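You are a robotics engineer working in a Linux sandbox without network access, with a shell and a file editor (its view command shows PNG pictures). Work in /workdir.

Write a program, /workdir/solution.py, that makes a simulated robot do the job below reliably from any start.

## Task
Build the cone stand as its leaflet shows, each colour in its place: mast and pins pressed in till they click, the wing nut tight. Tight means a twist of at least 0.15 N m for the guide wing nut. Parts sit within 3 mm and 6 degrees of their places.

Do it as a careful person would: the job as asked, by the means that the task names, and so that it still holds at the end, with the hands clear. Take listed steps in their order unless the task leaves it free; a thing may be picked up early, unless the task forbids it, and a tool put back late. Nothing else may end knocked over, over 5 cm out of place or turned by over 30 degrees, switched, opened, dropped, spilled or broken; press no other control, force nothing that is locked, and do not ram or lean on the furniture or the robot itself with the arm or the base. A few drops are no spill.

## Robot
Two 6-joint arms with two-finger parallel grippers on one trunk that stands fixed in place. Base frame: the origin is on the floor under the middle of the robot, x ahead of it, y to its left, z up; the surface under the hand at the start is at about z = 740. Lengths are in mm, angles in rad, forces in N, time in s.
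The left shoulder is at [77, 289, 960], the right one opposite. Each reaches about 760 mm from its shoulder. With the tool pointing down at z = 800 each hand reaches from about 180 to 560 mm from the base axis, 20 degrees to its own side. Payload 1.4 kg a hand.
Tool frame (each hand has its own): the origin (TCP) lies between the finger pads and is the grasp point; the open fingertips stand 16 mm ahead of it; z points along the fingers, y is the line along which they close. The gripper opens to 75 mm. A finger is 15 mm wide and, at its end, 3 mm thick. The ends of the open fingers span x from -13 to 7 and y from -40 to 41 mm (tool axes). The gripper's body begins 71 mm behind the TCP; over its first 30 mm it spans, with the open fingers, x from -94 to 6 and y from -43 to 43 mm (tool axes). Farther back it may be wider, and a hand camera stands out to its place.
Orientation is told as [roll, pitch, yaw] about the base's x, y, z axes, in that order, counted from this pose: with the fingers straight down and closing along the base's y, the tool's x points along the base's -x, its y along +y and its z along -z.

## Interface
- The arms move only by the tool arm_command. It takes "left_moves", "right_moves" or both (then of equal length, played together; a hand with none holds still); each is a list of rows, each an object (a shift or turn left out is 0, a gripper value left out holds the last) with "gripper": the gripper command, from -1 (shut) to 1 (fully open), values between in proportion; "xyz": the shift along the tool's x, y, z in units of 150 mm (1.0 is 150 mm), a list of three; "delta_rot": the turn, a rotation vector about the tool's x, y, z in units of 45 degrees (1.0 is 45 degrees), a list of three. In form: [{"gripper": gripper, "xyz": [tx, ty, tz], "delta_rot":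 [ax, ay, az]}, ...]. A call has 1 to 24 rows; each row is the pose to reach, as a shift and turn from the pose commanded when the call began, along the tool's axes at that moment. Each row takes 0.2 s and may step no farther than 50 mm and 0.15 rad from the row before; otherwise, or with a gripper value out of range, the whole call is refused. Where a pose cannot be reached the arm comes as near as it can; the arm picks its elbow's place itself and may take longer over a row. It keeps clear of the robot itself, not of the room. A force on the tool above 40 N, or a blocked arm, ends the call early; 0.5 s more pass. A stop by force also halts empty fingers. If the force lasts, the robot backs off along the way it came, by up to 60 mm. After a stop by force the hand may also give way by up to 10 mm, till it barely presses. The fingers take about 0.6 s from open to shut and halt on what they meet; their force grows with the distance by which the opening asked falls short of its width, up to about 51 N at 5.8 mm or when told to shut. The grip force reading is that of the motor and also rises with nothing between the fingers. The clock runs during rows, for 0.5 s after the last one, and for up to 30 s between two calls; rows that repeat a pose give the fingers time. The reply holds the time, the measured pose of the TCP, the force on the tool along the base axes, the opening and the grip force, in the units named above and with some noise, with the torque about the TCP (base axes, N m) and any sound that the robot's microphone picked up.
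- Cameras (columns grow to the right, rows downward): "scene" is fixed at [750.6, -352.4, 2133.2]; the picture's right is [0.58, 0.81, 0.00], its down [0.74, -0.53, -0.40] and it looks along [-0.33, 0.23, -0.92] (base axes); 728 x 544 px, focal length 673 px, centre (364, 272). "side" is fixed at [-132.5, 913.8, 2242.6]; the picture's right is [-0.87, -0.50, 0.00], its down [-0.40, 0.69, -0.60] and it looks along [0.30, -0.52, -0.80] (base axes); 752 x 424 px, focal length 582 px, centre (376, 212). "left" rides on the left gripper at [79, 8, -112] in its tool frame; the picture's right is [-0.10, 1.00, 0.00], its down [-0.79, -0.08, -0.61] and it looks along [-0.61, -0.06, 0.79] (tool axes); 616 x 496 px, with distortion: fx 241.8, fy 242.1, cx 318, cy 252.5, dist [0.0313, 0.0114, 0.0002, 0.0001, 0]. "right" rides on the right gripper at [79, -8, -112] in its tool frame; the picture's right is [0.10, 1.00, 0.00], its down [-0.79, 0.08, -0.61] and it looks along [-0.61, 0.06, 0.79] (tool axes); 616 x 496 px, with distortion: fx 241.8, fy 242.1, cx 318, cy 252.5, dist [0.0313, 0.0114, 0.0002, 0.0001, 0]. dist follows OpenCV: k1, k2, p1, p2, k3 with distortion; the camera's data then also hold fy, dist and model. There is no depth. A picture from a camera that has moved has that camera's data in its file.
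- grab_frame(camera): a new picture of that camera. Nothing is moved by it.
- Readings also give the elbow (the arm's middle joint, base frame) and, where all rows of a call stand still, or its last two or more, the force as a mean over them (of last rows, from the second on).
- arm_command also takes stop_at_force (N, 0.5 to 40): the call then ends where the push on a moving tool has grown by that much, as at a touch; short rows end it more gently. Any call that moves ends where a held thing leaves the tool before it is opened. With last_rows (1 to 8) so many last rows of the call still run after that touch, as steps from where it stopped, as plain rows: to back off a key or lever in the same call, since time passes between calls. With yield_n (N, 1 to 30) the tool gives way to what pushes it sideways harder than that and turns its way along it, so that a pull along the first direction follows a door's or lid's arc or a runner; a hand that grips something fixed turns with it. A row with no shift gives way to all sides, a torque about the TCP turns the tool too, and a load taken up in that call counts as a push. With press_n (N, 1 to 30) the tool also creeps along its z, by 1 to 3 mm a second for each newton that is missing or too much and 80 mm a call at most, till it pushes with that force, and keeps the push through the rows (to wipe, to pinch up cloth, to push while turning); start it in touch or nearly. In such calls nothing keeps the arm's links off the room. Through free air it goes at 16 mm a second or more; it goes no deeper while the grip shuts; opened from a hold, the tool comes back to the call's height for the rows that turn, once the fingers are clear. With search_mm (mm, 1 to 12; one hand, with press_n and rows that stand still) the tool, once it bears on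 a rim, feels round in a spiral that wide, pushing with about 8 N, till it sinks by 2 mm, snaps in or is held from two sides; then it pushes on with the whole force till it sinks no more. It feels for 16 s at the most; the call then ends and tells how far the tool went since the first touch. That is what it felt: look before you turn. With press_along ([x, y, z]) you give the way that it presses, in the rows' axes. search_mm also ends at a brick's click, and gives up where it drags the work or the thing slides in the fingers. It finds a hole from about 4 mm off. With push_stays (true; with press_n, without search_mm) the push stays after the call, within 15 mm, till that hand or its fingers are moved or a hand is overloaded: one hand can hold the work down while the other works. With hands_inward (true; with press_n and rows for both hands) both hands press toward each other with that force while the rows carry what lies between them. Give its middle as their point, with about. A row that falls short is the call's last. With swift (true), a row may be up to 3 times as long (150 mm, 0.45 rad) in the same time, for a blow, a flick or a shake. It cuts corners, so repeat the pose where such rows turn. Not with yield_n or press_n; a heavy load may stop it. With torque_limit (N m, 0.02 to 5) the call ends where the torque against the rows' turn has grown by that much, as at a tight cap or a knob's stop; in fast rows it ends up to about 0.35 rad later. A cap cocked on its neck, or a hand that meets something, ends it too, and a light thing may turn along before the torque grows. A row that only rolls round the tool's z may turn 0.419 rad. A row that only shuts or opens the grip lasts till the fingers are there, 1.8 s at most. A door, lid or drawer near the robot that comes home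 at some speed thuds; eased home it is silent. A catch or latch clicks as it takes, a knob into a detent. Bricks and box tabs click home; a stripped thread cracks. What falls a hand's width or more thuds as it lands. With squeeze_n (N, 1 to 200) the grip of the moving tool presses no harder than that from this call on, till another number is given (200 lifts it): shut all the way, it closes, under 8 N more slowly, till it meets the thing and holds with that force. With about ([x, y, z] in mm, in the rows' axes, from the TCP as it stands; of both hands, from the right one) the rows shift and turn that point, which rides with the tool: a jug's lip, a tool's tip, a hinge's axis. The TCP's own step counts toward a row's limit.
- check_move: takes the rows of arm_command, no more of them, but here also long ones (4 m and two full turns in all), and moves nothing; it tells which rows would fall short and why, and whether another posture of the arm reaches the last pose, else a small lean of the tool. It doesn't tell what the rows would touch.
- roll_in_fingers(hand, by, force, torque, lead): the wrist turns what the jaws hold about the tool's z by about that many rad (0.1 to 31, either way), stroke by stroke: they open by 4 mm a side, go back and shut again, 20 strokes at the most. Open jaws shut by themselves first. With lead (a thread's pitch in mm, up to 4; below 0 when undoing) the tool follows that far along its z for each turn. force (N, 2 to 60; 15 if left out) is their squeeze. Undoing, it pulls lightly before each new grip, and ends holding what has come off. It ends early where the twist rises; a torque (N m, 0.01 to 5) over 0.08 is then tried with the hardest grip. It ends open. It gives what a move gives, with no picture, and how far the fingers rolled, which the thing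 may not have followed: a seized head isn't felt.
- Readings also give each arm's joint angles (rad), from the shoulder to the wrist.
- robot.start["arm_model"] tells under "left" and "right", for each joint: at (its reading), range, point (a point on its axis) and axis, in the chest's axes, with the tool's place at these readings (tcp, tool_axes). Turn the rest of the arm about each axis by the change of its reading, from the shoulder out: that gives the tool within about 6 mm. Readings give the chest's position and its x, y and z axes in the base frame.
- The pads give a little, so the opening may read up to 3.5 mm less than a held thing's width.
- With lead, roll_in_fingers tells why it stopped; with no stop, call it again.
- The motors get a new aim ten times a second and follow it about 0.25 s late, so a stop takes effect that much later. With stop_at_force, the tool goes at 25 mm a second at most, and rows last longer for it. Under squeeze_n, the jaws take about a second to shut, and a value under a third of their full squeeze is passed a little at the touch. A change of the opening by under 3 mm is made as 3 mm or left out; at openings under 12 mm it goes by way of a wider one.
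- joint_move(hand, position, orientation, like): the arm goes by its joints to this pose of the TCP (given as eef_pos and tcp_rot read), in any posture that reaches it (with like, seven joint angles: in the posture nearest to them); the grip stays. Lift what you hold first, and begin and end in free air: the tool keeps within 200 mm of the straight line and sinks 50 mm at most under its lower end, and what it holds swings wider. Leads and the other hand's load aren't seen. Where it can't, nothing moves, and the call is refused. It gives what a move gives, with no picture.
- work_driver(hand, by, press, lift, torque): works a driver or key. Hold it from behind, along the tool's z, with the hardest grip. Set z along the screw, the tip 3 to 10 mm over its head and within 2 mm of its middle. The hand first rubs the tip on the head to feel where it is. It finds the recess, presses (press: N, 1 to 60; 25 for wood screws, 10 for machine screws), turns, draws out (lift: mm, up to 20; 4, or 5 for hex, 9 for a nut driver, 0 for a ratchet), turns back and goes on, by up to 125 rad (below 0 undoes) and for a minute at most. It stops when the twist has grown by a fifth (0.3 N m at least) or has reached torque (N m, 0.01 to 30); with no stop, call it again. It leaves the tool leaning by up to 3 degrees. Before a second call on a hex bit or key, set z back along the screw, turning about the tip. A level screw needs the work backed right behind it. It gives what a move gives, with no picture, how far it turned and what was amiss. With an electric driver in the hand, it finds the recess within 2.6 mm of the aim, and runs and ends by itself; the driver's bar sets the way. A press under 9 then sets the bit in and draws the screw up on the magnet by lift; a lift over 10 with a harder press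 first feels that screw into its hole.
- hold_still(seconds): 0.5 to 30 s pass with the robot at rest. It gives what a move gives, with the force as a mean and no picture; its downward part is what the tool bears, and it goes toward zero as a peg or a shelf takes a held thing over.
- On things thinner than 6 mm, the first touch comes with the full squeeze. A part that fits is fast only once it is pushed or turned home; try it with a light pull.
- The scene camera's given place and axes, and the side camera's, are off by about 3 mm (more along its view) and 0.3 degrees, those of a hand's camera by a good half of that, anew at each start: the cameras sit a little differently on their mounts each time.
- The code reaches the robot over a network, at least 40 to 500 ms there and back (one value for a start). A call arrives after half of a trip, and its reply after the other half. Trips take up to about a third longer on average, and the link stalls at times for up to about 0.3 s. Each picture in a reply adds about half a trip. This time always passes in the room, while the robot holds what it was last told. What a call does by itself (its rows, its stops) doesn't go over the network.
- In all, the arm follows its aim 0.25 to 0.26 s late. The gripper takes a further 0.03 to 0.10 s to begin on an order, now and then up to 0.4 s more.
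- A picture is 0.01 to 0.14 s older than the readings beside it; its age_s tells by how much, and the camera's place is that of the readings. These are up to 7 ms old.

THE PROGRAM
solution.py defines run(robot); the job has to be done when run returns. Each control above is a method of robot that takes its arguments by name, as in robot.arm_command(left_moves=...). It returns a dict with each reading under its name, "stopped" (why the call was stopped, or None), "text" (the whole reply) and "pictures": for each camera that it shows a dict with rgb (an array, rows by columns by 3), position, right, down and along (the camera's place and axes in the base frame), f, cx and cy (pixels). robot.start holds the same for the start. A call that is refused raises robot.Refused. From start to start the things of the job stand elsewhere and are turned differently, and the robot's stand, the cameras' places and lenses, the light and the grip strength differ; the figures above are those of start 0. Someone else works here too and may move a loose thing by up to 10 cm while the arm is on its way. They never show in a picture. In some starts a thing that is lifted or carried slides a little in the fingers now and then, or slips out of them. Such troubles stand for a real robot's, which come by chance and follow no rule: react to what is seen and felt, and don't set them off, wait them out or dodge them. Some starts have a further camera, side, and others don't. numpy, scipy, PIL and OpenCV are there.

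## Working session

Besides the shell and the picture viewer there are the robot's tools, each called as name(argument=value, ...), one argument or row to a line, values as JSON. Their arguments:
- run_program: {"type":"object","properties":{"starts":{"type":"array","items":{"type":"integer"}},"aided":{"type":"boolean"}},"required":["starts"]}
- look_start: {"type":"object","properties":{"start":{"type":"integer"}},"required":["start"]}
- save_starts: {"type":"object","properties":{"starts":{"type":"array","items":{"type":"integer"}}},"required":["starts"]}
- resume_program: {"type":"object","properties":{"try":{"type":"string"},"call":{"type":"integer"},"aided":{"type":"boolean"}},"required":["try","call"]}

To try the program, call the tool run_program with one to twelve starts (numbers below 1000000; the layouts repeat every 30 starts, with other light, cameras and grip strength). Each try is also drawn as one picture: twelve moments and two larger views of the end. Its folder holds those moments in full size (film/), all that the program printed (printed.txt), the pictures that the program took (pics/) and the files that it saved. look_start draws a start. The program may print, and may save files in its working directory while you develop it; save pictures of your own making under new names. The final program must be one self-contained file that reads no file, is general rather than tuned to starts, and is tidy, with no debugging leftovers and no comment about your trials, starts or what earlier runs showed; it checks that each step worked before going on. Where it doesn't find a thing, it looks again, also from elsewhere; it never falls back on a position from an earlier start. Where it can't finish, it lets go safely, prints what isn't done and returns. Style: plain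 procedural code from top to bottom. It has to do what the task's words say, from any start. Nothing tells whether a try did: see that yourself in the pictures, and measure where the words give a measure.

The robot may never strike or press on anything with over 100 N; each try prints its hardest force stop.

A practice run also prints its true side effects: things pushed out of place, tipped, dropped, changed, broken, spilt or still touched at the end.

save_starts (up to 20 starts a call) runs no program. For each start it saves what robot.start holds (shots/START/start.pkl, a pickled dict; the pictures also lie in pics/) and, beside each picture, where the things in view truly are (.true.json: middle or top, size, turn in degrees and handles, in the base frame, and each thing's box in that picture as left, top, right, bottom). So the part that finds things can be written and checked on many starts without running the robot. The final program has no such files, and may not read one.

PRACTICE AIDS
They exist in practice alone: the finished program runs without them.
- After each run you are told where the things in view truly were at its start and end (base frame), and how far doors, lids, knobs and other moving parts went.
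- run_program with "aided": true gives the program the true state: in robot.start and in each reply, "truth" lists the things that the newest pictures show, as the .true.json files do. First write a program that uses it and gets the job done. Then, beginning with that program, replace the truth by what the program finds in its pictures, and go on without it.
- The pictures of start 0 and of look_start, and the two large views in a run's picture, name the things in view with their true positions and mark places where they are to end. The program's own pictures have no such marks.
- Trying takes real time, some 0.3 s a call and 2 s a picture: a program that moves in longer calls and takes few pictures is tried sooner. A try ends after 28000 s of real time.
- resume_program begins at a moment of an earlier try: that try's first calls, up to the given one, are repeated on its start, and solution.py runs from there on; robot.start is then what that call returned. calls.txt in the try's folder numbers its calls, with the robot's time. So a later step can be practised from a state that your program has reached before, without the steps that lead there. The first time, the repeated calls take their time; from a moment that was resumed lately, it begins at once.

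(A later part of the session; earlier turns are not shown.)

```bash
cd /workdir && cat src/g_job.py
```

```text
# ---------------------------------------------------------------- picking up

def set_grip(arm, opening, rows=1, **options):
    return command(arm, np.tile(arm.q + arm.lead, (rows, 1)), opening, **options)


def grasp_pose(hold):
    """The tool's pose for this hold, and whether the fingertips are on the floor in it."""
    how, T = hold.how, pose(hold.thing)
    tool = T @ hold.pick @ how.poses[hold.grip]
    lift = floor_lift(hold.thing, T, tool, how.openings[hold.grip])
    return shift(z=lift) @ tool, lift > 1


def find_load(arm, picture):
    """Follows a load that has slid far between the fingers, or has swung about the line between their tips."""
    thing, pivot = arm.load, shift(*arm.grip_point)
    x, z = np.mgrid[-24:25:2, -24:25:2].reshape(2, -1)
    angles = np.arange(-90, 91, 3) * DEG
    tried = np.vstack([shift(x, 0, z), pivot @ turn(Y, angles) @ inverse(pivot)]) @ thing.local
    handicaps = np.r_[np.minimum(np.hypot(x, z) / 50, 0.08), 0.14 + 0 * angles]
    skins = apply(tried, thing.model.skin)
    held = ((abs(skins[..., X] + 3) < 12) & (abs(skins[..., Z]) < 16) & (abs(skins[..., Y]) > 0.4 * arm.width - 2)).any(1)
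    mark_taken(picture, ())
    scores = match([picture], thing.model, pose(arm.tool) @ tried, 1.5) - handicaps - ~held
    log('  load %.2f' % scores.max(), show(tried[scores.argmax()] @ inverse(thing.local)))
    if handicaps[scores.argmax()] and scores.max() > 0.25:
        thing.local = tried[scores.argmax()]
        loosen(thing, doubt((2, 0, 2), (0, 3, 0)), inverse(thing.local) @ pivot)


def check_load(arm, picture=None):
    """Looks where the thing sits in the fingers, in which it may have slid, and at what lies round it."""
    thing, gripped = arm.load, inverse(arm.nominal)
    picture = picture or photograph(arm.hand)[0]
    loosen(thing, doubt((0.25, 0.1, 0.25), (0.1, 0.3, 0.2)), gripped)
    quality, amount = fit([picture], [thing], trial=True).get(thing, (1, 0))
    if quality < 0.6:
        kept = thing.local
        find_load(arm, picture)
        home_in(thing, [picture], doubt((3, 0.3, 3), (1, 5, 2)), gripped)
        if np.prod(fit([picture], [thing], trial=True).get(thing, (0, 0))) < quality * amount:
            thing.local = kept
    review([picture])
    log('in hand', show(thing.local @ gripped), sig(thing, arm.tool))


def close_on(hold):
    """Reaches for the thing, keeping an eye on it, and shuts the fingers on it."""
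    thing, arm, how = hold.thing, hold.arm, hold.how
    world.work = thing
    make_way(arm)
    arm.opening = opening = how.openings[hold.grip]
    planned, on_floor = grasp_pose(hold)
    travel(arm, joints_at(arm, planned @ shift(z=-REACH_IN)), opening)
    for back in (14, 2):
        picture, = photograph(arm.hand)
        seen = review([picture])
        log('moved', show(inverse(planned) @ grasp_pose(hold)[0]), sig(thing, arm.tool))
        if thing not in seen and not thing.built:
            lose(thing, 'is not where it was')
        if np.linalg.norm(pose_step(inverse(planned) @ grasp_pose(hold)[0]) / doubt(8, 10)) > 1:
            raise Trouble(f'the {thing.kind} has moved')
        glide(arm, grasp_pose(hold)[0] @ shift(z=-back))
    settle(arm, grasp_pose(hold)[0], np.zeros(3), np.array([1.8, 1.8, how.leeway]))
    if on_floor:
        glide(arm, shift(z=-2) @ grasp_pose(hold)[0], 3, touching=True)
    arm.width, arm.nominal = how.widths[hold.grip], inverse(how.poses[hold.grip])
    arm.grip_point = np.array([0, 0, how.aheads[hold.grip]])
    log('off', show(inverse(grasp_pose(hold)[0]) @ pose(arm.tool)))
    set_grip(arm, how.pinch, squeeze_n=how.squeeze)


def draw_back(arm, opening):
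    set_grip(arm, opening)
    glide(arm, pose(arm.tool) @ shift(z=-REACH_IN), 7)


def grasp(hold):
    thing, arm, how = hold.thing, hold.arm, hold.how
    close_on(hold)
    if not -4 < arm.opening - (how.pinch or arm.width) < 2.5:
        draw_back(arm, how.openings[hold.grip])
        lose(thing, 'was missed by the fingers')
    arm.load, thing.model = thing, MODELS.get('held ' + thing.kind, thing.model)
    attach(thing, arm.tool, hold.pick)
    loosen(thing, doubt((0.4, 3, 0.4), (5, 0.5, 3)), inverse(arm.nominal))
    return arm


def pick_up(hold):
    """Lifts the thing clear, and farther if it has slid down in the fingers on the way."""
    thing, arm = hold.thing, grasp(hold)
    wanted = middle_of(thing)[Z] + lift_for(thing)
    glide(arm, shift(z=lift_for(thing)) @ pose(arm.tool), 5)
    thing.perch, thing.caught = None, False
    assume(thing, arm.tool, arm.nominal, doubt((50, 0.3, 50), (0.7, 90, 1)), inverse(arm.nominal))
    check_load(arm)
    if middle_of(thing)[Z] < wanted - 8:
        glide(arm, shift(z=wanted - middle_of(thing)[Z]) @ pose(arm.tool), 5)
        check_load(arm)


def let_go(arm):
    """Eases off, opens the fingers and draws them back."""
    push(arm, 0)
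    thing, arm.load = arm.load, None
    attach(thing, None)
    thing.model = MODELS[thing.kind]
    draw_back(arm, arm.width + LET_GO)
    return thing


def lay_down(arm, T):
    travel(arm, joints_at(arm, shift(z=20) @ T @ inverse(arm.load.local)))
    check_load(arm)
    for height in (6, -1):
        glide(arm, shift(z=height) @ T @ inverse(arm.load.local), 4, touching=height < 0)
    return let_go(arm)


def hold_for_laying(arm, T):
    return present_hold(arm, T, HANDLING[arm.load.kind].alike, [shift(z=25)], 0.5)


def put_away(arm):
    """Lays the load on the first free spot that the hand can bring it to."""
    for spot in free_spots(arm.load):
        for T, *_ in resting_poses(arm.load, spot):
            hold = hold_for_laying(arm, T)
            if hold:
                return lay_down(arm, T @ hold.turn)
    raise Trouble(f'there is no place to lay the {arm.load.kind} down')


def take(seat):
    """Gets a part into a hand that can bring it to the seat, by way of the table if need be.
    Returns the arm, and notes in the seat by which turn it suits the grip."""
    for _ in range(4):
        if not any(arm.load for arm in world.arms.values()):
            hold = plan_pick(take_stock(seat.kind), seat)
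            log('PLAN', seat.kind, hold.arm.hand, hold.grip, '%.1f' % hold.cost, show(grasp_pose(hold)[0]))
            pick_up(hold)
        arm = next(arm for arm in world.arms.values() if arm.load)
        onward = present_hold(arm, seat_pose(seat), seat.turns[arm.hand], seat.moves, 0)
        if onward:
            seat.turn = onward.turn
            return arm
        plans = (plan_stop(arm.load, lambda T, _: hold_for_laying(arm, T), seat, caution) for caution in (1, 0.5, 0))
        hold, T = next(filter(None, plans), (None, None))
        if not hold:
            break
        log('STOP', show(T))
        thing = lay_down(arm, T @ hold.turn)
        thing.last_seen = middle_of(thing)
        examine(thing, thing.last_seen, 30)
    raise Trouble(f'no good grip on the {seat.kind}')


# ---------------------------------------------------------------- putting in place

def tool_over(arm, seat, height, aside=(0, 0)):
    """The tool's pose that holds its load so high over the seat."""
    return seat_pose(seat) @ shift(*aside, height) @ seat.turn @ inverse(arm.load.local)


def tip_of(thing):
    return np.array([[0, 0, thing.model.skin[:, Z].min()]])


def offset_from(seat, thing):
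    """Where the thing's lower end is, counted from where it belongs."""
    return (apply(inverse(seat_pose(seat)) @ pose(thing), tip_of(thing)) - tip_of(thing))[0]


def aim(arm, seat, height, aside=(0, 0), slack=0.8):
    settle(arm, tool_over(arm, seat, height, aside), apply(arm.load.local, tip_of(arm.load))[0], np.array([slack, slack, 2.5]))


# A soft arm slides forward as it meets something, so the tries close round a seat begin behind it.
ASIDE = np.vstack([[0, 0, 0], 1.4 * round_about(6)[[3, 4, 2, 5, 1, 0]],
                   2.8 * round_about(10)[[5, 7, 3, 6, 4, 8, 2, 9, 1, 0]]])[:, :2] - (0.6, 0)


def hover(arm, seat):
    """Brings the load over its seat, and down to just above where it enters."""
    height = HANDLING[seat.kind].entry
    make_way(arm)
    travel(arm, joints_at(arm, tool_over(arm, seat, height + 16)))
    for above, slack in ((8, 3.0), (4, HANDLING[seat.kind].slack)):
        check_load(arm)
        log('rel', offset_from(seat, arm.load), sig(arm.load, seat.parent))
        if np.linalg.norm(offset_from(seat, arm.load)[:2]) > 25:
            raise Trouble('the stand has moved')
        aim(arm, seat, height + above, ASIDE[0], slack)
    checkpoint('above ' + arm.load.kind)


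def watch(arm):
    """Has the other hand's camera look at the load's lower end from the side."""
    point = apply(pose(arm.load), tip_of(arm.load))[0]
    own = unit(pose(world.cameras[arm.hand])[:3, 3] - point)
    picture = look_at(world.arms[OTHER[arm.hand]], point, 150, [own], steep=0.4)
    if picture:
        check_load(arm, picture)


def sink(arm, seat, aside, force, bottom=-1.0):
    """Slides the load down as far as a push of this force takes it. Returns its height over the seat."""
    height = offset_from(seat, arm.load)[Z]
    entry = HANDLING[seat.kind].entry
    drop = max(height - entry, 1.5) + 2.5
    while height > bottom:
        drop = min(height + 4, drop)
        glide(arm, tool_over(arm, seat, height - drop, aside), 4, touching=True)
        free = height - offset_from(seat, arm.load)[Z] > 0.6 * drop
        if not free:
            push(arm, force, 1)
        if not free and force > 5:
            push(arm, 0)
        before, (*aside, height) = height, offset_from(seat, arm.load)
        drop = 5 if height > entry - 4 else 15 if free and height > 25 else 10
        log('   sink', np.r_[aside, height])
        if before - height < 2:
            break
    return height


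def lower(arm, seat, enough, force=3.0, bottom=-1.0):
    """Lowers the load to its seat. Where it catches, it is lifted a little and tried again close by."""
    height = sink(arm, seat, ASIDE[0], force, bottom)
    for count, aside in enumerate(ASIDE):
        if height < enough:
            return
        glide(arm, shift(z=4) @ pose(arm.tool), 4)
        if count in (0, 7):
            loosen(seat.parent, doubt(0, (0.7, 0.7, 0)) * (seat.parent is not world.base))
            watch(arm)
            log('rel', offset_from(seat, arm.load), sig(arm.load, seat.parent))
        aim(arm, seat, offset_from(seat, arm.load)[Z], aside, 0.6)
        height = sink(arm, seat, aside, force, bottom)
    draw_out(arm, seat)
    raise Trouble(f'the {seat.kind} does not go into its place')


def draw_out(arm, seat):
    glide(arm, shift(z=HANDLING[seat.kind].entry + 12 - offset_from(seat, arm.load)[Z]) @ pose(arm.tool), 5)


def find_caught(thing, seat, pictures):
    """Looks for a part that has caught somewhere over its seat, so that it can be taken off again."""
    heights = np.repeat(np.arange(2, HANDLING[seat.kind].entry + 8, 2.0), 150)
    steps = world.random.normal(size=(len(heights), 6)) * doubt((2, 2, 1), (10, 10, 0))
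    tried = shift(z=heights) @ seat.local @ step_pose(steps)
    for picture in pictures:
        mark_taken(picture, ())
    put(thing, tried[match(pictures, thing.model, pose(seat.parent) @ tried, 2).argmax()], doubt(1, 3), seat.parent)
    score = home_in(thing, pictures, doubt(1.5, (5, 5, 1)))
    quality, amount = fit(pictures[-1:], [thing]).get(thing, (0, 0))
    log('CAUGHT?', '%.2f/%.0f' % (quality, amount), show(inverse(seat_pose(seat)) @ pose(thing)))
    attach(thing, None)
    thing.caught = score > 0.25 and quality > 0.53 and amount > 20
    return thing.caught


def confirm(arm, thing, seat, clicked=False):
    """Checks that the thing has come to rest in its seat: by its edges in one picture, or else by its colour in several.
    From then on it is a landmark."""
    sigmas = doubt((0.4, 0.4, 0.5), 1) if clicked else doubt((0.6, 0.6, 4), 1.5)
    pictures, colours, clear_view = [], [], False
    for steep in (None, 0.8, 0.5):
        put(thing, seat.local, sigmas, seat.parent)
        picture = look_from_near(middle_of(thing), 170, steep=steep) if steep else photograph(arm.hand)[0]
        if not picture:
            continue
        mark_taken(picture, ())
        pictures.append(picture)
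        colours.append(colour_match(picture, thing.model, pose(thing)[None])[0])
        home_in(thing, [picture], sigmas)
        quality, amount = fit([picture]).get(thing, (0, 0))
        log('CONFIRM', thing.kind, '%.2f/%.0f %.2f' % (quality, amount, colours[-1]), show(inverse(seat_pose(seat)) @ pose(thing)), sig(thing, seat.parent))
        if quality > 0.53 and amount > 20 and np.linalg.norm(offset_from(seat, thing)) < 5:
            break
        clear_view |= amount > 60
    else:
        if (clear_view or np.mean(colours) < -0.1) and not clicked:
            if find_caught(thing, seat, pictures):
                raise Trouble(f'the {seat.kind} has caught on its way down')
            lose(thing, 'has not come to rest in its place')
        put(thing, seat.local, sigmas, seat.parent)
    thing.built, thing.perch = True, None
    return thing


# ---------------------------------------------------------------- the steps

def press_home(arm, seat, clicks):
    """Presses ever harder till one more click is heard."""
    for force in (13, 17, 21, 25, 29, 33):
        if world.clicks > clicks or push(arm, force)['stopped']:
            break
        if world.clicks == clicks and offset_from(seat, arm.load)[Z] < -13:
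            push(arm, 0)
            draw_out(arm, seat)
            check_load(arm)
            raise Trouble(f'the {seat.kind} has given way in the fingers')


def press_in(seat):
    """Mast and pins. One that does not click is left standing in its socket, and pressed again with a fresh grip."""
    arm = take(seat)
    hover(arm, seat)
    clicks = world.clicks
    lower(arm, seat, 0.72 * HANDLING[seat.kind].entry, 8, 5)
    for count in range(3):
        press_home(arm, seat, clicks)
        thing = let_go(arm)
        if world.clicks > clicks:
            return confirm(arm, thing, seat, clicked=True)
        checkpoint('no click')
        thing.perch = Record(parent=seat.parent, local=shift(z=5) @ seat.local)
        put_on_perch(thing)
        if count < 2:
            arm = grasp(plan_pick([thing], seat))
            world.variety += 0.4
    raise Trouble(f'the {seat.kind} does not click')


def slip_on(seat):
    """Parts that only have to be slid down to their seat."""
    how = HANDLING[seat.kind]
    low = make_seat(seat.kind, seat.parent, shift(z=how.short) @ seat.local)
    arm = take(low)
    hover(arm, low)
    if how.short:
        glide(arm, tool_over(arm, low, 11), 8)
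        check_load(arm)
        aim(arm, low, 8, ASIDE[0])
    lower(arm, low, how.enough)
    return confirm(arm, let_go(arm), seat)


def slide_collar(seat):
    """The hand can only follow the collar down the mast if it leans well back. So it lets the collar turn in a light grip."""
    collar = next(thing for thing in world.things if thing.kind == 'collar')
    leaning = np.array([hold[0] for hold in grips([(0, 0, 9)], range(56, 80, 2), 10, 26, 0)])
    top = make_seat('collar', seat.parent, shift(z=COLLAR_SLIDE) @ seat.local)

    def way_down(arm, T, spin, stop):
        """The leaning grip with the most room from the top of the mast to so high over the seat, or None."""
        costs = holds_at(arm, collar, T @ shift(z=stop), spin[None], shift(z=np.linspace(20, COLLAR_SLIDE - stop, 5)),
                         leaning, np.full(len(leaning), 26 + LET_GO), 0.5).costs
        return leaning[costs.argmin()] if np.isfinite(costs.min()) else None

    for stop in (0, 15, 30, 60):
        top.turns = {hand: np.array([spin for spin in spins(4) if way_down(arm, seat_pose(seat), spin, stop) is not None])
                     for hand, arm in world.arms.items()}
        if any(np.isfinite(holds.costs).any() for holds in seat_holds(collar, top, 0.5).values()):
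            break
    arm = take(top)
    hover(arm, top)
    lower(arm, top, 8)
    low = make_seat('collar', seat.parent, shift(z=stop) @ seat.local)
    low.turn = top.turn
    grip = way_down(arm, seat_pose(seat), low.turn, stop)
    if grip is None:
        draw_out(arm, top)
        raise Trouble('no room to lead the collar down')
    log('stop', stop, 'grip', show(grip), 'had', show(inverse(collar.local)))
    set_grip(arm, 0, squeeze_n=4)
    pivot = shift(*arm.grip_point)
    lean = pose_step(collar.local @ grip)[4]
    glide(arm, pose(arm.tool) @ pivot @ turn(Y, lean) @ inverse(pivot), 5, touching=True)
    collar.local, arm.nominal = pivot @ turn(Y, -lean) @ inverse(pivot) @ collar.local, inverse(grip)
    loosen(collar, doubt((1.5, 0, 1.5), (0, 3, 0)), grip)
    check_load(arm)
    log('rel', offset_from(low, collar))
    checkpoint('pivoted')
    lower(arm, low, 25)
    return confirm(arm, let_go(arm), seat)


COLLAR_SLIDE = 156.0
```

```bash
cd /workdir && cat src/h_nut.py src/i_run.py
```

```text
# ---------------------------------------------------------------- the wing nut
# No hand can stand upright over the stud, so the hand leans and swings round it, a quarter of a turn at a time.

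THREAD = 1.0
ROUND_WINGS = 48.0
SNUG, TIGHT = 0.28, 0.42  # N m as read, the friction of the joints included
STEM = handling(grips([(-48, 0, 4), (-34, 0, 4)], STEEP, 9, 12, 8, best=40)
                + grips([(-75, -60, 4), (-75, 60, 4)], STEEP, 9, 14, 8, yaws=(90, 270), best=40, cost=0.3), spins(1), 200, 0, 0)


def about_stud(seat, tool, angles):
    """The tool's poses as it turns about the stud."""
    return seat_pose(seat) @ turn(Z, angles) @ inverse(seat_pose(seat)) @ tool


def start_thread(seat):
    """Sets the nut on the stud and turns it in as far as the wrist goes. A light pull tells whether the thread has taken."""
    seat.turns = dict.fromkeys(SIDE, spins(36))
    seat.moves = [shift(z=8), shift(z=21), turn(Z, -20 * DEG) @ shift(z=5), turn(Z, -40 * DEG) @ shift(z=5)]
    arm = take(seat)
    hover(arm, seat)
    watch(arm)
    make_way(arm)
    for aside in ASIDE:
        aim(arm, seat, 11, aside, 0.6)
        checkpoint('aimed')
        sink(arm, seat, aside, 3, 5)
        tools = about_stud(seat, pose(arm.tool), -np.arange(0, 91, 5) * DEG)
        tools = tools[np.cumprod(reach_room(arm, tools) > 0.02) > 0]
        tools = tools[np.cumprod(hand_gaps(arm, tools, arm.opening, (arm.load, *known('washer', 'mast'))) > 0) > 0]
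        if len(tools):
            play(arm, joints_at(arm, tools), touching=True, force=3)
        push(arm, 0)
        low = offset_from(seat, arm.load)
        glide(arm, shift(z=7) @ pose(arm.tool), 3, touching=True)
        log('PULL', 5 * len(tools), low, offset_from(seat, arm.load))
        if offset_from(seat, arm.load)[Z] < low[Z] + 3.5:
            nut = let_go(arm)
            attach(nut, seat.parent)
            nut.built = True
            return
    raise Trouble('the nut does not take the thread')


def turning_tools(seat, pitch, yaws):
    """The tool's poses with the fingers on both sides of the nut, and their lower corners just over the washer."""
    return shift(*seat_pose(seat)[:3, 3]) @ turn(Z, yaws) @ tool_pose((8, 0, 2.5), 0, pitch) @ shift(-6, 0, -16)


def plan_strokes(nut, seat):
    """The arm and pitch for the longest stroke, up to a quarter of a turn, and the yaws along it."""
    yaws, plans = np.arange(120, -121, -5) * DEG, []
    for arm in world.arms.values():
        for pitch in np.arange(35, 71, 2.5) * DEG:
            tools = turning_tools(seat, pitch, yaws)
            room = reach_room(arm, tools)
            gaps = np.zeros(len(yaws))
            if (room > 0.02).any():
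                gaps[room > 0.02] = hand_gaps(arm, tools[room > 0.02], ROUND_WINGS, (nut,), other=False)
            costs = np.where(gaps > 0, 0.08 / (abs(room) + 0.03) + 2 / (abs(gaps) + 2), np.inf)
            plans += [(costs[i:i + count].max() + (19 - count) / 2 + abs(pitch - 0.9) + world.variety * world.random.random(),
                       arm, pitch, yaws[i:i + count]) for count in range(9, 20) for i in range(len(yaws) - count)]
    cost, arm, pitch, yaws = min(plans, key=lambda plan: plan[0])
    if np.isinf(cost):
        raise Trouble('no hand gets round the nut')
    log('STROKES', arm.hand, '%.2f' % cost, pitch / DEG, yaws[[0, -1]] / DEG)
    return arm, pitch, yaws


def yaw_of(arm):
    across = pose(arm.tool)[:3, Y]
    return np.arctan2(-across[X], across[Y])


def twist_on(arm, seat):
    """The torque with which the nut holds the hand back."""
    return (arm.moment + np.cross((pose(arm.tool) - seat_pose(seat))[:3, 3] / 1000, arm.force))[Z]


def release_nut(arm):
    """Fingers that have met over the hub are lifted out from between the wings before they open."""
    if arm.opening < 1.5:
        glide(arm, shift(z=18) @ pose(arm.tool), 6)
    set_grip(arm, ROUND_WINGS)


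def grip_nut(arm, tool, squeeze):
    """Returns whether the fingers have found the nut, if need be a little lower down."""
    for drop in (0, 1.5, 3):
        settle(arm, shift(z=-drop) @ tool, np.zeros(3), np.array([2.5, 2.5, 1.3]), 3)
        set_grip(arm, 0, squeeze_n=squeeze)
        if arm.opening > 1.5:
            return True
        release_nut(arm)
    return False


def tighten(arm, seat, tool_at, last, enough):
    """Turns on little by little, in the hardest grip, as long as the nut is stiff. Returns whether it is tight."""
    set_grip(arm, 0, squeeze_n=200)
    twists = [0.0]
    for yaw in np.arange(yaw_of(arm) - DEG, last - 3 * DEG, -1.5 * DEG):
        play(arm, joints_at(arm, tool_at(np.array([yaw, yaw]))), touching=True)
        twists.append(twist_on(arm, seat))
        log('   twist %.2f at %.1f of %.1f w %.1f' % (twists[-1], yaw_of(arm) / DEG, yaw / DEG, arm.opening))
        if np.mean(twists[-2:]) > enough:
            return True
        if len(twists) > 5 and np.mean(twists[-3:]) < 0.17:
            break
    return False


def stroke(arm, seat, tool_at, last, firm, enough):
    """Turns the nut to the last yaw, more slowly in a firm grip, or till it is tight. Returns whether it is."""
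    for _ in range(8):
        if yaw_of(arm) < last + 4 * DEG or arm.opening < 1.5:
            break
        yaws = np.unique(np.maximum(yaw_of(arm) - (2 if firm else 5) * DEG * np.arange(1, 20), last))[::-1]
        reply = play(arm, joints_at(arm, tool_at(np.r_[yaws, yaws[-1]])), touching=True, torque_limit=0.18)
        log('   stroke w %.1f twist %.2f at %.0f of %.0f' % (arm.opening, twist_on(arm, seat), yaw_of(arm) / DEG, last / DEG), firm, reply['stopped'])
        if 'torque grew' in reply['text'] or twist_on(arm, seat) > 0.24:
            firm = True
            if tighten(arm, seat, tool_at, last, enough):
                return True
    return False


def find_on_stud(nut, seat, picture):
    """Finds how high the nut stands and how it is turned."""
    tried = (shift(z=np.arange(0, 9, 0.5))[:, None] @ turn(Z, np.arange(0, 180, 6) * DEG)).reshape(-1, 4, 4)
    mark_taken(picture, ())
    scores = edge_match(picture, nut.model, seat_pose(seat) @ tried, 1)
    put(nut, seat.local @ tried[scores.argmax()], doubt(0.5, (1, 1, 5)), seat.parent)
    log('ON STUD %.2f' % scores.max(), show(tried[scores.argmax()]))


def guide_skew(picture):
    """Follows the guide, which rises and turns under the nut. Returns how far it is turned on the base."""
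    guide, = known('guide')
    loosen(guide, doubt(0, (0.5, 2, 2)))
    home_in(guide, [picture], doubt(0.1, (1, 3, 4)))
    fit([picture], [thing for thing in known() if thing.kind != 'nut'])
    log('GUIDE', show(inverse(pose(world.base)) @ pose(guide)), sig(guide, world.base))
    return pose_step(inverse(pose(world.base)) @ pose(guide))[5]


def straighten(seat):
    """Turns the guide back till its bar lies along the row of cones."""
    guide, = known('guide')
    for caution in (1, 0.5, 0):
        holds = {hand: holds_at(arm, guide, pose(guide), STEM.picks, [shift(z=5)], STEM.poses, STEM.openings, caution)
                 for hand, arm in world.arms.items()}
        hold = best_hold(guide, holds, holds, STEM)
        if hold:
            break
    else:
        raise Trouble('no hand gets to the guide')
    close_on(hold)
    start, turned = pose(hold.arm.tool), 0.0
    for _ in range(9):
        skew = guide_skew(photograph(hold.arm.hand)[0])
        if abs(skew) < 0.6 * DEG:
            break
        turned -= np.clip(skew, -2 * DEG, 2 * DEG)
        glide(hold.arm, about_stud(seat, start, turned), touching=True)
    push(hold.arm, 0)
    draw_back(hold.arm, STEM.openings[hold.grip])


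def turn_down(nut, seat, enough):
    """A light grip runs the nut down, and a firm one turns it on till its twist is enough. Returns the guide's skew."""
    arm, pitch, yaws = plan_strokes(nut, seat)
    wings = np.arctan2(pose(nut)[Y, X], pose(nut)[X, X])
    first = yaws[np.argmin(np.maximum(abs(np.sin(2 * (yaws[:-3] - wings))), 0.3))]
    free_turns = offset_from(seat, nut)[Z] / THREAD - 2

    def tool_at(angles):
        return turning_tools(seat, pitch, angles)

    make_way(arm)
    arm.opening = ROUND_WINGS
    travel(arm, joints_at(arm, shift(z=28) @ tool_at(first)), ROUND_WINGS)
    review(photograph(arm.hand))
    glide(arm, tool_at(first), 6)
    checkpoint('round')
    for count in range(60):
        if count % 2 == 0:
            guide_skew(photograph(arm.hand)[0])
        if not grip_nut(arm, tool_at(first), 12 if free_turns > 0 else 200):
            nut.built = False
            lose(nut, 'is no longer on the stud')
        tight = stroke(arm, seat, tool_at, yaws[-1], free_turns <= 0, enough)
        if tight:
            checkpoint('tight')
            push(arm, 0)
        release_nut(arm)
        if tight:
            break
        free_turns, first = free_turns - (first - yaw_of(arm)) / (2 * np.pi), yaws[0]
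        play(arm, joints_at(arm, tool_at(np.r_[np.linspace(yaw_of(arm), first, 14)[1:], first])))
    picture, = photograph(arm.hand)
    skew = guide_skew(picture)
    find_on_stud(nut, seat, picture)
    glide(arm, shift(z=28) @ pose(arm.tool), 6)
    if not tight or offset_from(seat, nut)[Z] > 3:
        raise Trouble('the nut is not tight on the washer')
    return skew


def screw_on(seat):
    """The nut drags the guide round till it clamps it, so the guide is straightened once the nut is snug."""
    nut = next(thing for thing in world.things if thing.kind == 'nut')
    if not nut.built:
        start_thread(seat)
    checkpoint('started')
    for enough in (SNUG, TIGHT, TIGHT, TIGHT):
        if abs(turn_down(nut, seat, enough)) > (2 if enough == TIGHT else 1) * DEG:
            straighten(seat)
        elif enough == TIGHT:
            return nut
    raise Trouble('the guide does not stay straight')


# ---------------------------------------------------------------- the job

def do(step, kind, parent, x, y, z):
    """Carries out a step and returns the part. After a mishap it begins anew, with more and more variety in the choice of grips."""
    for attempt in range(7):
        world.variety = 0.4 * attempt
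        try:
            return step(make_seat(kind, parent, shift(x, y, z)))
        except Trouble as trouble:
            print(f'{kind}: {trouble}')
            log('TROUBLE', trouble)
            checkpoint('trouble')
    raise Trouble(f'the {kind} is not in its place')


def build():
    base = world.base
    mast = do(press_in, 'mast', base, 75, 0, 11)
    do(slide_collar, 'collar', mast, 0, 0, 34)
    pins = [do(press_in, 'pin', base, 0, y, 20) for y in PIN_PLACES]
    for kinds, height in ((('dish',) * 3, 8), (('pad',) * 3, 11), (('holder',) * 3, 24), (CONE_COLOURS, 17)):
        for kind, pin in zip(kinds, pins):
            do(slip_on, kind, pin, 0, 0, height)
    do(slip_on, 'guide', mast, 0, 0, MAST_LENGTH)
    do(slip_on, 'washer', mast, 0, 0, MAST_LENGTH + 12)
    do(screw_on, 'nut', mast, 0, 0, MAST_LENGTH + 14)


def run(robot):
    set_up(robot)
    try:
        survey()
        build()
        print('The cone stand is built.')
    except Trouble as trouble:
        print(f'Not done: {trouble}, and the steps after it are left out.')
    for arm in sorted(world.arms.values(), key=lambda arm: arm.load is None):
        try:
            if arm.load:
                put_away(arm)
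            fold(arm)
        except Trouble as trouble:
            print(f'The {arm.hand} hand is not clear: {trouble}.')
```

```bash
cd /workdir && cat src/a_geometry.py && sed -n 1,330p src/c_vision.py
```

```text
"""Builds the cone stand: mast, collar, pins, dishes, pads, holders, cones, guide, washer and wing nut.

Every part has a small model of its edges. Pictures are fitted to these models in one filter, which also learns
how far each arm truly lies from its readings. Lengths are in mm, angles in rad, poses are 4 x 4 matrices.
"""
import re

import cv2
import numpy as np
from scipy.sparse.csgraph import dijkstra
from scipy.spatial import cKDTree
from scipy.spatial.transform import Rotation

X, Y, Z = 0, 1, 2
DEG = np.pi / 180
TABLE = 740.0
SIDE = {'left': 1.0, 'right': -1.0}
SHOULDER = {'left': (60.0, 300.0, 960.0), 'right': (60.0, -300.0, 960.0)}
OTHER = {'left': 'right', 'right': 'left'}
JOINT_LOW = np.array([-2.583, -1.535, 0.035, -1.535, 0.035, -2.059])
JOINT_HIGH = np.array([3.019, 2.059, 3.054, 1.535, 3.106, 2.059])


class Record:
    """A bundle of named values."""

    def __init__(self, **fields):
        self.__dict__.update(fields)


class Trouble(Exception):
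    """A step did not work out."""


world = Record()


# ---------------------------------------------------------------- poses and arm kinematics

def unit(v):
    return v / np.maximum(np.linalg.norm(v, axis=-1, keepdims=True), 1e-9)


def shift(x=0.0, y=0.0, z=0.0):
    x, y, z = np.broadcast_arrays(x, y, z)
    T = np.zeros(x.shape + (4, 4)) + np.eye(4)
    T[..., X, 3], T[..., Y, 3], T[..., Z, 3] = x, y, z
    return T


def turn(axis, angle):
    i, j = (axis + 1) % 3, (axis + 2) % 3
    T = np.zeros(np.shape(angle) + (4, 4)) + np.eye(4)
    T[..., i, i] = T[..., j, j] = np.cos(angle)
    T[..., j, i] = np.sin(angle)
    T[..., i, j] = -np.sin(angle)
    return T


def inverse(T):
    out = np.zeros(T.shape)
    out[..., :3, :3] = np.swapaxes(T[..., :3, :3], -1, -2)
    out[..., :3, 3] = -(out[..., :3, :3] @ T[..., :3, 3:])[..., 0]
    out[..., 3, 3] = 1
    return out


def apply(T, points):
    """Points (n x 3) moved by one pose or by each of many."""
    return points @ np.swapaxes(T[..., :3, :3], -1, -2) + T[..., None, :3, 3]


def step_pose(step):
    """The pose for a shift and a rotation vector."""
    T = shift(step[..., 0], step[..., 1], step[..., 2])
    T[..., :3, :3] = Rotation.from_rotvec(step[..., 3:]).as_matrix()
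    return T


def pose_step(T):
    return np.concatenate([T[..., :3, 3], Rotation.from_matrix(T[..., :3, :3]).as_rotvec()], -1)


def blend(A, B, shares):
    """Poses on the straight way from A to B."""
    return A @ step_pose(np.multiply.outer(shares, pose_step(inverse(A) @ B)))


def carry_over(T):
    """Turns a small step of a frame into the step of a frame that sits at T in it."""
    R = T[:3, :3].T
    return np.block([[R, R @ np.cross(T[:3, 3], np.eye(3))], [np.zeros((3, 3)), R]])


def tool_pose(place, yaw=0.0, pitch=0.0):
    """Fingers down, pitched forward and then turned about the vertical."""
    return shift(*place) @ turn(Z, yaw) @ turn(Y, np.pi - pitch)


def links(hand, q, shoulder=np.eye(4)):
    """The frames of the six links and of the tool."""
    s = SIDE[hand]
    frames = [shoulder @ turn(Z, -s * q[..., 0])]
    for offset, axis, angle in (((20, 0, 0), Y, q[..., 1]), ((0, 0, 264), Y, q[..., 2]), ((-60, 0, 245), Y, q[..., 3]),
                                ((0, 0, 74), X, -s * q[..., 4]), ((0, 0, 0), Y, q[..., 5]),
                                ((44, -s * 166.3, 0), X, s * np.pi / 2)):
        T = turn(axis, angle)
        T[..., :3, 3] = offset
        frames.append(frames[-1] @ T)
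    return frames


def solve_joints(hand, T):
    """Joint angles for tool poses given in the shoulder's frame, NaN where the arm is too short."""
    s = SIDE[hand]
    wrist = T[..., :3, 3] - 166.3 * T[..., :3, Z] - 44 * T[..., :3, X]
    yaw = np.arctan2(wrist[..., Y], wrist[..., X])
    R = turn(Z, -yaw) @ T
    bend = np.arccos(np.clip(-s * R[..., Y, Z], -1, 1))
    pitch = np.arctan2(R[..., X, Z], R[..., Z, Z])
    R = turn(X, s * bend) @ turn(Y, -pitch) @ R
    out = np.hypot(wrist[..., X], wrist[..., Y]) - 20 - 74 * np.sin(pitch)
    up = wrist[..., Z] - 74 * np.cos(pitch)
    forearm = np.hypot(60, 245)
    cosine = (out ** 2 + up ** 2 - 264 ** 2 - forearm ** 2) / (2 * 264 * forearm)
    fold = np.arccos(np.where(abs(cosine) <= 1, cosine, np.nan))
    shoulder = np.arctan2(out, up) - np.arctan2(forearm * np.sin(fold), 264 + forearm * cosine)
    elbow = fold + np.arctan2(60, 245)
    tilt = (pitch - shoulder - elbow + np.pi) % (2 * np.pi) - np.pi
    return np.stack([-s * yaw, shoulder, elbow, tilt, bend, np.arctan2(-R[..., Z, X], R[..., X, X])], -1)


def joint_room(q):
    """How far the joints stay from their limits and the arm from being stretched out."""
    room = np.minimum(np.minimum(q - JOINT_LOW, JOINT_HIGH - q).min(-1), 0.4 * (q[..., 2] - 0.35))
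    return np.nan_to_num(room, nan=-1.0)


def joint_axes(hand, frames):
    axes = ((0, 0, -SIDE[hand]), (0, 1, 0), (0, 1, 0), (0, 1, 0), (-SIDE[hand], 0, 0), (0, 1, 0))
    return np.stack([T[..., :3, :3] @ axis for T, axis in zip(frames, axes)], -2)


def jacobian(hand, q):
    """The tool's shift and turn, in the shoulder's axes, per radian of each joint."""
    frames = links(hand, q)
    axes = joint_axes(hand, frames)
    levers = np.stack([frames[6][..., :3, 3] - T[..., :3, 3] for T in frames[:6]], -2)
    return np.swapaxes(np.concatenate([np.cross(axes, levers), axes], -1), -1, -2)


def weight_torques(hand, q):
    """The torque of the arm's own weight on each joint, in N m."""
    frames = links(hand, q)
    axes = joint_axes(hand, frames)
    torques = np.zeros(q.shape)
    for link, mass, centre in ((1, 1.4, (0, 0, 132)), (2, 1.0, (-55, 0, 120)), (3, 0.45, (0, 0, 60)), (4, 0.4, (0, 0, 0)),
                               (6, 0.65, (-42, 0, -85))):
        place = frames[link][..., :3, :3] @ centre + frames[link][..., :3, 3]
        for j in range(1, min(link + 1, 6)):
            lever = place - frames[j][..., :3, 3]
            torques[..., j] += 9.8e-3 * mass * (axes[..., j, Y] * lever[..., X] - axes[..., j, X] * lever[..., Y])
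    return torques


# ---------------------------------------------------------------- the filter: arms, cameras and things

ARM_GUESS = np.array([[0, 0, 0, 0, 0, 0], [0, 0.1, 0.05, 0.4, 0.7, 0], [0.15, 0.06, 0.04, 0.03, 0.08, 0.04], [0] * 6]) * DEG
ARM_DOUBT = np.array([[0.8, 1, 1, 2, 2, 2], [0.001, 0.1, 0.15, 0.3, 0.5, 0.3], [0.06] * 6, [0.05, 0.05, 0.06, 0.08, 0.08, 0.08]]) * DEG
PLAY = ARM_GUESS[2]


def doubt(along, about):
    """Six standard deviations from mm and degrees."""
    return np.r_[np.broadcast_to(along, 3), np.broadcast_to(about, 3) * DEG]


def reserve(sigmas):
    count = len(world.cov)
    world.cov = np.pad(world.cov, (0, len(sigmas)))
    world.cov[count:, count:] = np.diag(np.square(sigmas))
    return slice(count, count + len(sigmas))


def add_frame(local, sigmas, parent=None, **fields):
    frame = Record(local=local, parent=parent, slot=reserve(sigmas), **fields)
    world.frames.append(frame)
    return frame


def add_thing(kind, local=None, sigmas=np.zeros(6), parent=None):
    """Something with a shape. It has no pose till it is found."""
    thing = add_frame(local, sigmas, parent, kind=kind, model=MODELS[kind], built=False, last_seen=None, perch=None, misses=0, caught=False)
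    world.things.append(thing)
    return thing


def known(*kinds):
    return [thing for thing in world.things if thing.local is not None and (thing.kind in kinds or not kinds)]


def put(thing, local, sigmas, parent=None):
    """Forgets what was known of the thing's pose and starts anew."""
    thing.local, thing.parent = local, parent
    world.cov[thing.slot], world.cov[:, thing.slot] = 0, 0
    loosen(thing, sigmas)


def loosen(thing, sigmas, about=np.eye(4)):
    """Adds doubt to the thing's pose, in the axes of a frame that sits at about in it."""
    spread = carry_over(inverse(about)) * sigmas
    world.cov[thing.slot, thing.slot] += spread @ spread.T


def error_terms(arm, q):
    """What each row of an arm's errors is multiplied by: offset, sag, play, the rest."""
    return np.stack([1 + 0 * q, weight_torques(arm.hand, q), -arm.slack + 0 * q, 1 + 0 * q], -2)


def true_joints(arm, q):
    return q + np.sum(error_terms(arm, q) * arm.errors, -2)


def readings_for(arm, joints):
    """What the joints read when they truly stand at these angles."""
    q = 2 * joints - true_joints(arm, joints)
    return q + joints - true_joints(arm, q)


def true_links(arm, joints):
    return links(arm.hand, joints, arm.shoulder.local)


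def joints_at(arm, T):
    """The true joint angles that put the tool at T."""
    return solve_joints(arm.hand, inverse(arm.shoulder.local) @ T @ inverse(arm.tool.local))


def pose(frame):
    if frame is None:
        return np.eye(4)
    if frame in world.arms.values():
        return true_links(frame, true_joints(frame, frame.q))[6]
    return pose(frame.parent) @ frame.local


def sway(frame):
    """How the frame moves, in its own axes, with each unknown of the filter."""
    if frame is None:
        return np.zeros((6, len(world.cov)))
    if frame in world.arms.values():
        local = inverse(frame.shoulder.local) @ pose(frame)
        out = carry_over(local) @ sway(frame.shoulder)
        J = np.kron(np.eye(2), local[:3, :3].T) @ jacobian(frame.hand, true_joints(frame, frame.q))
        out[:, frame.slot] = np.hstack([J * term for term in error_terms(frame, frame.q)])
        return out
    out = carry_over(frame.local) @ sway(frame.parent)
    out[:, frame.slot] += np.eye(6)
    return out


def correct(change):
    for arm in world.arms.values():
        arm.errors = arm.errors + change[arm.slot].reshape(4, 6)
    for frame in world.frames:
        if frame.local is not None:
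            frame.local = frame.local @ step_pose(change[frame.slot])


def tie(thing, rows):
    """Makes the error of the thing's pose the one that these rows give."""
    world.cov[thing.slot] = rows @ world.cov
    world.cov[:, thing.slot] = world.cov @ rows.T


def attach(thing, parent, alike=np.eye(4)):
    """From now on the thing moves with that parent. Its own axes may be turned by a turn that leaves it alike."""
    local = inverse(pose(parent)) @ pose(thing) @ alike
    tie(thing, carry_over(alike) @ sway(thing) - carry_over(local) @ sway(parent))
    thing.local, thing.parent = local, parent


def assume(thing, other, local, sigmas, about=np.eye(4)):
    """Takes in that the thing sits at local in the other frame, as far as these doubts go in the axes at about."""
    now = inverse(pose(other)) @ pose(thing)
    rows = carry_over(about) @ (sway(thing) - carry_over(now) @ sway(other))
    gain = world.cov @ rows.T @ np.linalg.inv(rows @ world.cov @ rows.T + np.diag(np.square(sigmas)))
    correct(gain @ pose_step(inverse(now @ about) @ local @ about))
    world.cov -= gain @ rows @ world.cov
    world.cov = (world.cov + world.cov.T) / 2


def put_seen(thing, T, sigmas, camera):
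    """Like put, for a thing that this camera saw lying on the table: it shares the camera's error."""
    ray = T[:3, 3] - pose(camera)[:3, 3]
    level = np.diag([1.0, 1, 1, 0, 0, 1])
    level[:3, Z] -= ray / ray[Z]
    to_base = np.kron(np.eye(2), T[:3, :3])
    thing.local, thing.parent = T, None
    tie(thing, to_base.T @ level @ to_base @ carry_over(inverse(pose(camera)) @ T) @ sway(camera))
    loosen(thing, sigmas)


def note_joints(arm, q):
    """Takes in a reading of the joints. What is known of the arm's lesser errors fades as it moves."""
    moved_by = q - arm.q
    arm.slack = np.clip(arm.slack + moved_by / PLAY, -1, 1)
    kept = np.exp(-np.linalg.norm(moved_by) / 0.6 - np.minimum(abs(moved_by) / (0.5 * DEG), 1) * 0.1)
    rest = slice(arm.slot.stop - 6, arm.slot.stop)
    arm.errors[3] *= kept
    world.cov[rest] *= kept[:, None]
    world.cov[:, rest] *= kept
    world.cov[rest, rest] += np.diag((1 - kept ** 2) * ARM_DOUBT[3] ** 2)
    arm.q, arm.lead = q, arm.lead - moved_by


def note(reply):
    """Takes in the readings of a reply."""
    for hand, arm in world.arms.items():
        T = shift(*np.subtract(reply[hand + '_eef_pos'], SHOULDER[hand]))
        T[:3, :3] = Rotation.from_euler('xyz', reply[hand + '_tcp_rot']).as_matrix() @ turn(Y, np.pi)[:3, :3]
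        q = solve_joints(hand, T)
        note_joints(arm, np.delete(reply[hand + '_joint angles'], 2) if np.isnan(q).any() else q)
        arm.opening = float(reply[hand + '_width'])
        arm.grip_force = float(reply[hand + '_finger_force'])
        arm.force = np.array(reply[hand + '_ft_force'], float)
        arm.moment = np.array(reply[hand + '_moment'], float)
        for side, tip in zip((1, -1), arm.fingers):
            tip.local = shift(y=side * arm.opening / 2) @ np.diag([1.0, side, 1, 1])
    return reply


def given_pose(data):
    u, _, v = np.linalg.svd(np.array([data['right'], data['down'], data['along']]).T)
    T = shift(*data['position'])
    T[:3, :3] = u @ v
    return T


def set_up(robot):
    world.__dict__.update(robot=robot, cov=np.zeros((0, 0)), frames=[], things=[], arms={}, cameras={},
                          random=np.random.default_rng(0), variety=0.0, clicks=0)
    for hand in SIDE:
        arm = Record(hand=hand, q=np.delete(robot.start[hand + '_joint angles'], 2), slack=np.zeros(6),
                     lead=np.zeros(6), errors=ARM_GUESS.copy(), slot=reserve(ARM_DOUBT.ravel()), load=None,
                     grip_point=np.zeros(3))
        arm.shoulder = add_frame(shift(*SHOULDER[hand]), doubt(6.0, 0.7))
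        arm.tool = add_frame(np.eye(4), doubt(2.5, 0.8), arm)
        arm.fingers = [Record(model=MODELS['finger'], kind='finger') for _ in range(2)]
        world.arms[hand] = arm
    note(robot.start)
    for name, data in robot.start['pictures'].items():
        if name in SIDE:
            arm = world.arms[name]
            mount = inverse(true_links(arm, arm.q)[6]) @ given_pose(data)
            world.cameras[name] = add_frame(mount, doubt(1.2, 0.15), arm.tool, gain=None, mount=mount)
        else:
            world.cameras[name] = add_frame(given_pose(data), doubt(3.0, 0.25), gain=None)
    add_thing('trunk', np.eye(4))


# ---------------------------------------------------------------- pictures

TABLE_RGB = np.array([92.0, 108.0, 133.0])
COLOURS = {  # mean and spread of log(red / green), log(blue / green) and log brightness
    'table': ((-0.15, 0.2, 4.68), (0.03, 0.04, 0.35)),
    'base': ((-0.065, -0.02, 4.8), (0.03, 0.04, 0.45)),
    'wood': ((0.16, -0.28, 4.7), (0.045, 0.08, 0.4)),
    'cream': ((-0.01, -0.08, 5.2), (0.03, 0.045, 0.35)),
    'paper': ((-0.02, 0.02, 5.1), (0.03, 0.04, 0.4)),
    'red': ((1.0, 0.09, 4.33), (0.25, 0.12, 0.5)),
    'green': ((-0.6, -0.32, 4.5), (0.17, 0.1, 0.5)),
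    'gold': ((0.25, -0.72, 4.45), (0.08, 0.2, 0.5)),
    'blue': ((-0.27, 0.53, 4.15), (0.1, 0.11, 0.5)),
    'white': ((-0.04, 0.03, 4.9), (0.03, 0.035, 0.45)),
    'black': ((-0.04, 0.08, 3.8), (0.06, 0.09, 0.3)),
    'brass': ((0.22, -0.7, 4.3), (0.08, 0.18, 0.7)),
}


def project(picture, points):
    """Pixels of points given in the camera's frame."""
    lens = picture.lens
    flat = points[..., :2] / np.maximum(points[..., 2:], 1)
    square = np.minimum(np.sum(flat * flat, -1, keepdims=True), 4)
    return flat * (1 + lens.k[0] * square + lens.k[1] * square ** 2) * lens.f + lens.centre


def read_at(image, pixels):
    columns = np.clip(pixels[..., 0] + 0.5, 0, image.shape[1] - 1).astype(int)
    return image[np.clip(pixels[..., 1] + 0.5, 0, image.shape[0] - 1).astype(int), columns]


def in_sight(picture, points, pixels):
    """Inside the picture and not behind the robot."""
    return (points[..., Z] > 25) & (points[..., Z] < read_at(picture.depth, pixels))


def hidden_by(thing, eyes, points, shrink):
    """Which lines of sight pass through the thing."""
    T = inverse(pose(thing))
    eyes, rays = apply(T, eyes + 0 * points), (points - eyes) @ T[:3, :3].T
    shape = thing.model
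    nearest = np.clip(np.sum(rays * (shape.middle - eyes), 1) / np.sum(rays * rays, 1), 0, 1)
    close = np.linalg.norm(eyes + rays * nearest[:, None] - shape.middle, axis=1) < shape.radius
    toward = rays[close] @ shape.planes[:, :3].T
    meets = (shape.planes[:, 3] - shrink - eyes[close] @ shape.planes[:, :3].T) / np.where(abs(toward) < 1e-9, 1e-9, toward)
    enters = np.maximum.reduceat(np.where(toward < 0, meets, 0), shape.firsts, 1)
    leaves = np.minimum.reduceat(np.where(toward > -1e-9, meets, 1), shape.firsts, 1)
    close[close] = (np.maximum(enters, 0) < np.minimum(leaves, 1)).any(1)
    return close


def robot_balls(arm):
    frames = true_links(arm, true_joints(arm, arm.q))
    balls = hand_balls(arm.hand, arm.opening)
    centres, radii = arm_balls(frames)
    return np.vstack([apply(pose(arm.tool), balls[:, :3]), centres]), np.r_[balls[:, 3], radii]


def robot_depth(picture):
    """For each pixel, the depth from which on the robot hides things. The border counts as hidden."""
    depth = np.full(picture.rgb.shape[:2], np.inf, np.float32)
    centres, radii = (np.concatenate(part) for part in zip(*map(robot_balls, world.arms.values())))
    centres = apply(inverse(picture.pose), centres)
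    for i in np.argsort(-centres[:, Z]):
        x, y, z = centres[i]
        if z > radii[i] + 12 and np.hypot(x, y) < 1.7 * z + radii[i]:
            size = (radii[i] + 1.0) * picture.lens.f[0] * np.linalg.norm(centres[i]) / z ** 2 + 1
            cv2.circle(depth, [int(v) for v in project(picture, centres[i]).round()], int(size + 0.5), z - radii[i], -1)
    depth[:4], depth[-4:], depth[:, :4], depth[:, -4:] = 0, 0, 0, 0
    return depth


def tints(rgb):
    logs = np.log(rgb + 8)
    return np.stack([logs[..., 0] - logs[..., 1], logs[..., 2] - logs[..., 1], logs.mean(-1)], -1)


def balance(picture):
    """Gains that give the table top, the commonest colour on the table's plane, its usual look."""
    camera = picture.camera
    tables = known('table')
    x, y = np.meshgrid(np.linspace(-1, 1, 36), np.linspace(-1, 1, 36))
    grid = np.c_[x.ravel(), y.ravel(), 0 * x.ravel()]
    spots = apply(pose(tables[0]), grid * (400, 410, 0) + (415, -425, 0)) if tables else grid * (320, 380, 0) + (540, -30, TABLE)
    seen = apply(inverse(picture.pose), spots)
    pixels = project(picture, seen)
    free = in_sight(picture, seen, pixels)
    for thing in known():
        free[free] = ~hidden_by(thing, picture.pose[:3, 3], spots[free] + (0, 0, 1), -6 * (thing.kind != 'table'))
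    if free.sum() < 30:
        return camera.gain if camera.gain is not None else np.ones(3)
    colours = read_at(cv2.blur(picture.rgb, (3, 3)), pixels[free])
    scaled = tints(colours) / (0.035, 0.045, 0.35)
    alike = max(cKDTree(scaled).query_ball_point(scaled[::3], 1), key=len)
    camera.gain = TABLE_RGB / np.maximum(np.median(colours[alike], 0), 5)
    return camera.gain


def develop(name, data):
    lens = Record(f=np.array([data['f'], data.get('fy', data['f'])]), centre=np.array([data['cx'], data['cy']]),
                  k=data.get('dist', (0, 0)))
    camera = world.cameras[name]
    if name in SIDE:
        q = solve_joints(name, inverse(shift(*SHOULDER[name])) @ given_pose(data) @ inverse(camera.mount))
        if abs(q - world.arms[name].q).max() > 0.8 * DEG:
            note_joints(world.arms[name], q)
    picture = Record(name=name, camera=camera, lens=lens, pose=pose(camera), rgb=data['rgb'].astype(np.float32), maps={})
    picture.depth = robot_depth(picture)
    picture.rgb *= balance(picture).astype(np.float32)
    picture.tints = tints(cv2.GaussianBlur(picture.rgb, (0, 0), 0.6))
    return picture


def photograph(*names):
    return [develop(name, world.robot.grab_frame(camera=name)['pictures'][name]) for name in names]


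def oddness(picture):
    """Bare metal has no colour of its own: it is what stands out from the floor round it."""
    half = int(np.clip(30 * picture.lens.f[0] / (picture.pose[Z, 3] - TABLE), 5, 45))
    floor = tints(cv2.medianBlur(np.clip(picture.rgb, 0, 255).astype(np.uint8), 2 * half + 1).astype(np.float32))
    change = (picture.tints - floor) / np.float32((0.07, 0.09, 0.25))
    contrast = np.sum(np.square(change), -1)
    shaded = np.maximum(likeness(picture, 'wood'), 0.8 * likeness(picture, 'table')) * np.clip(2 - change[..., 2], 0.4, 1)
    coloured = np.max([likeness(picture, 'red'), likeness(picture, 'green'), 0.8 * shaded], 0)
    return contrast ** 2 / (1 + contrast ** 2) * (1 - coloured)


def likeness(picture, colour, blur=0):
    """For each pixel, from 0 to 1, how well it has that colour."""
    if (colour, blur) not in picture.maps:
```

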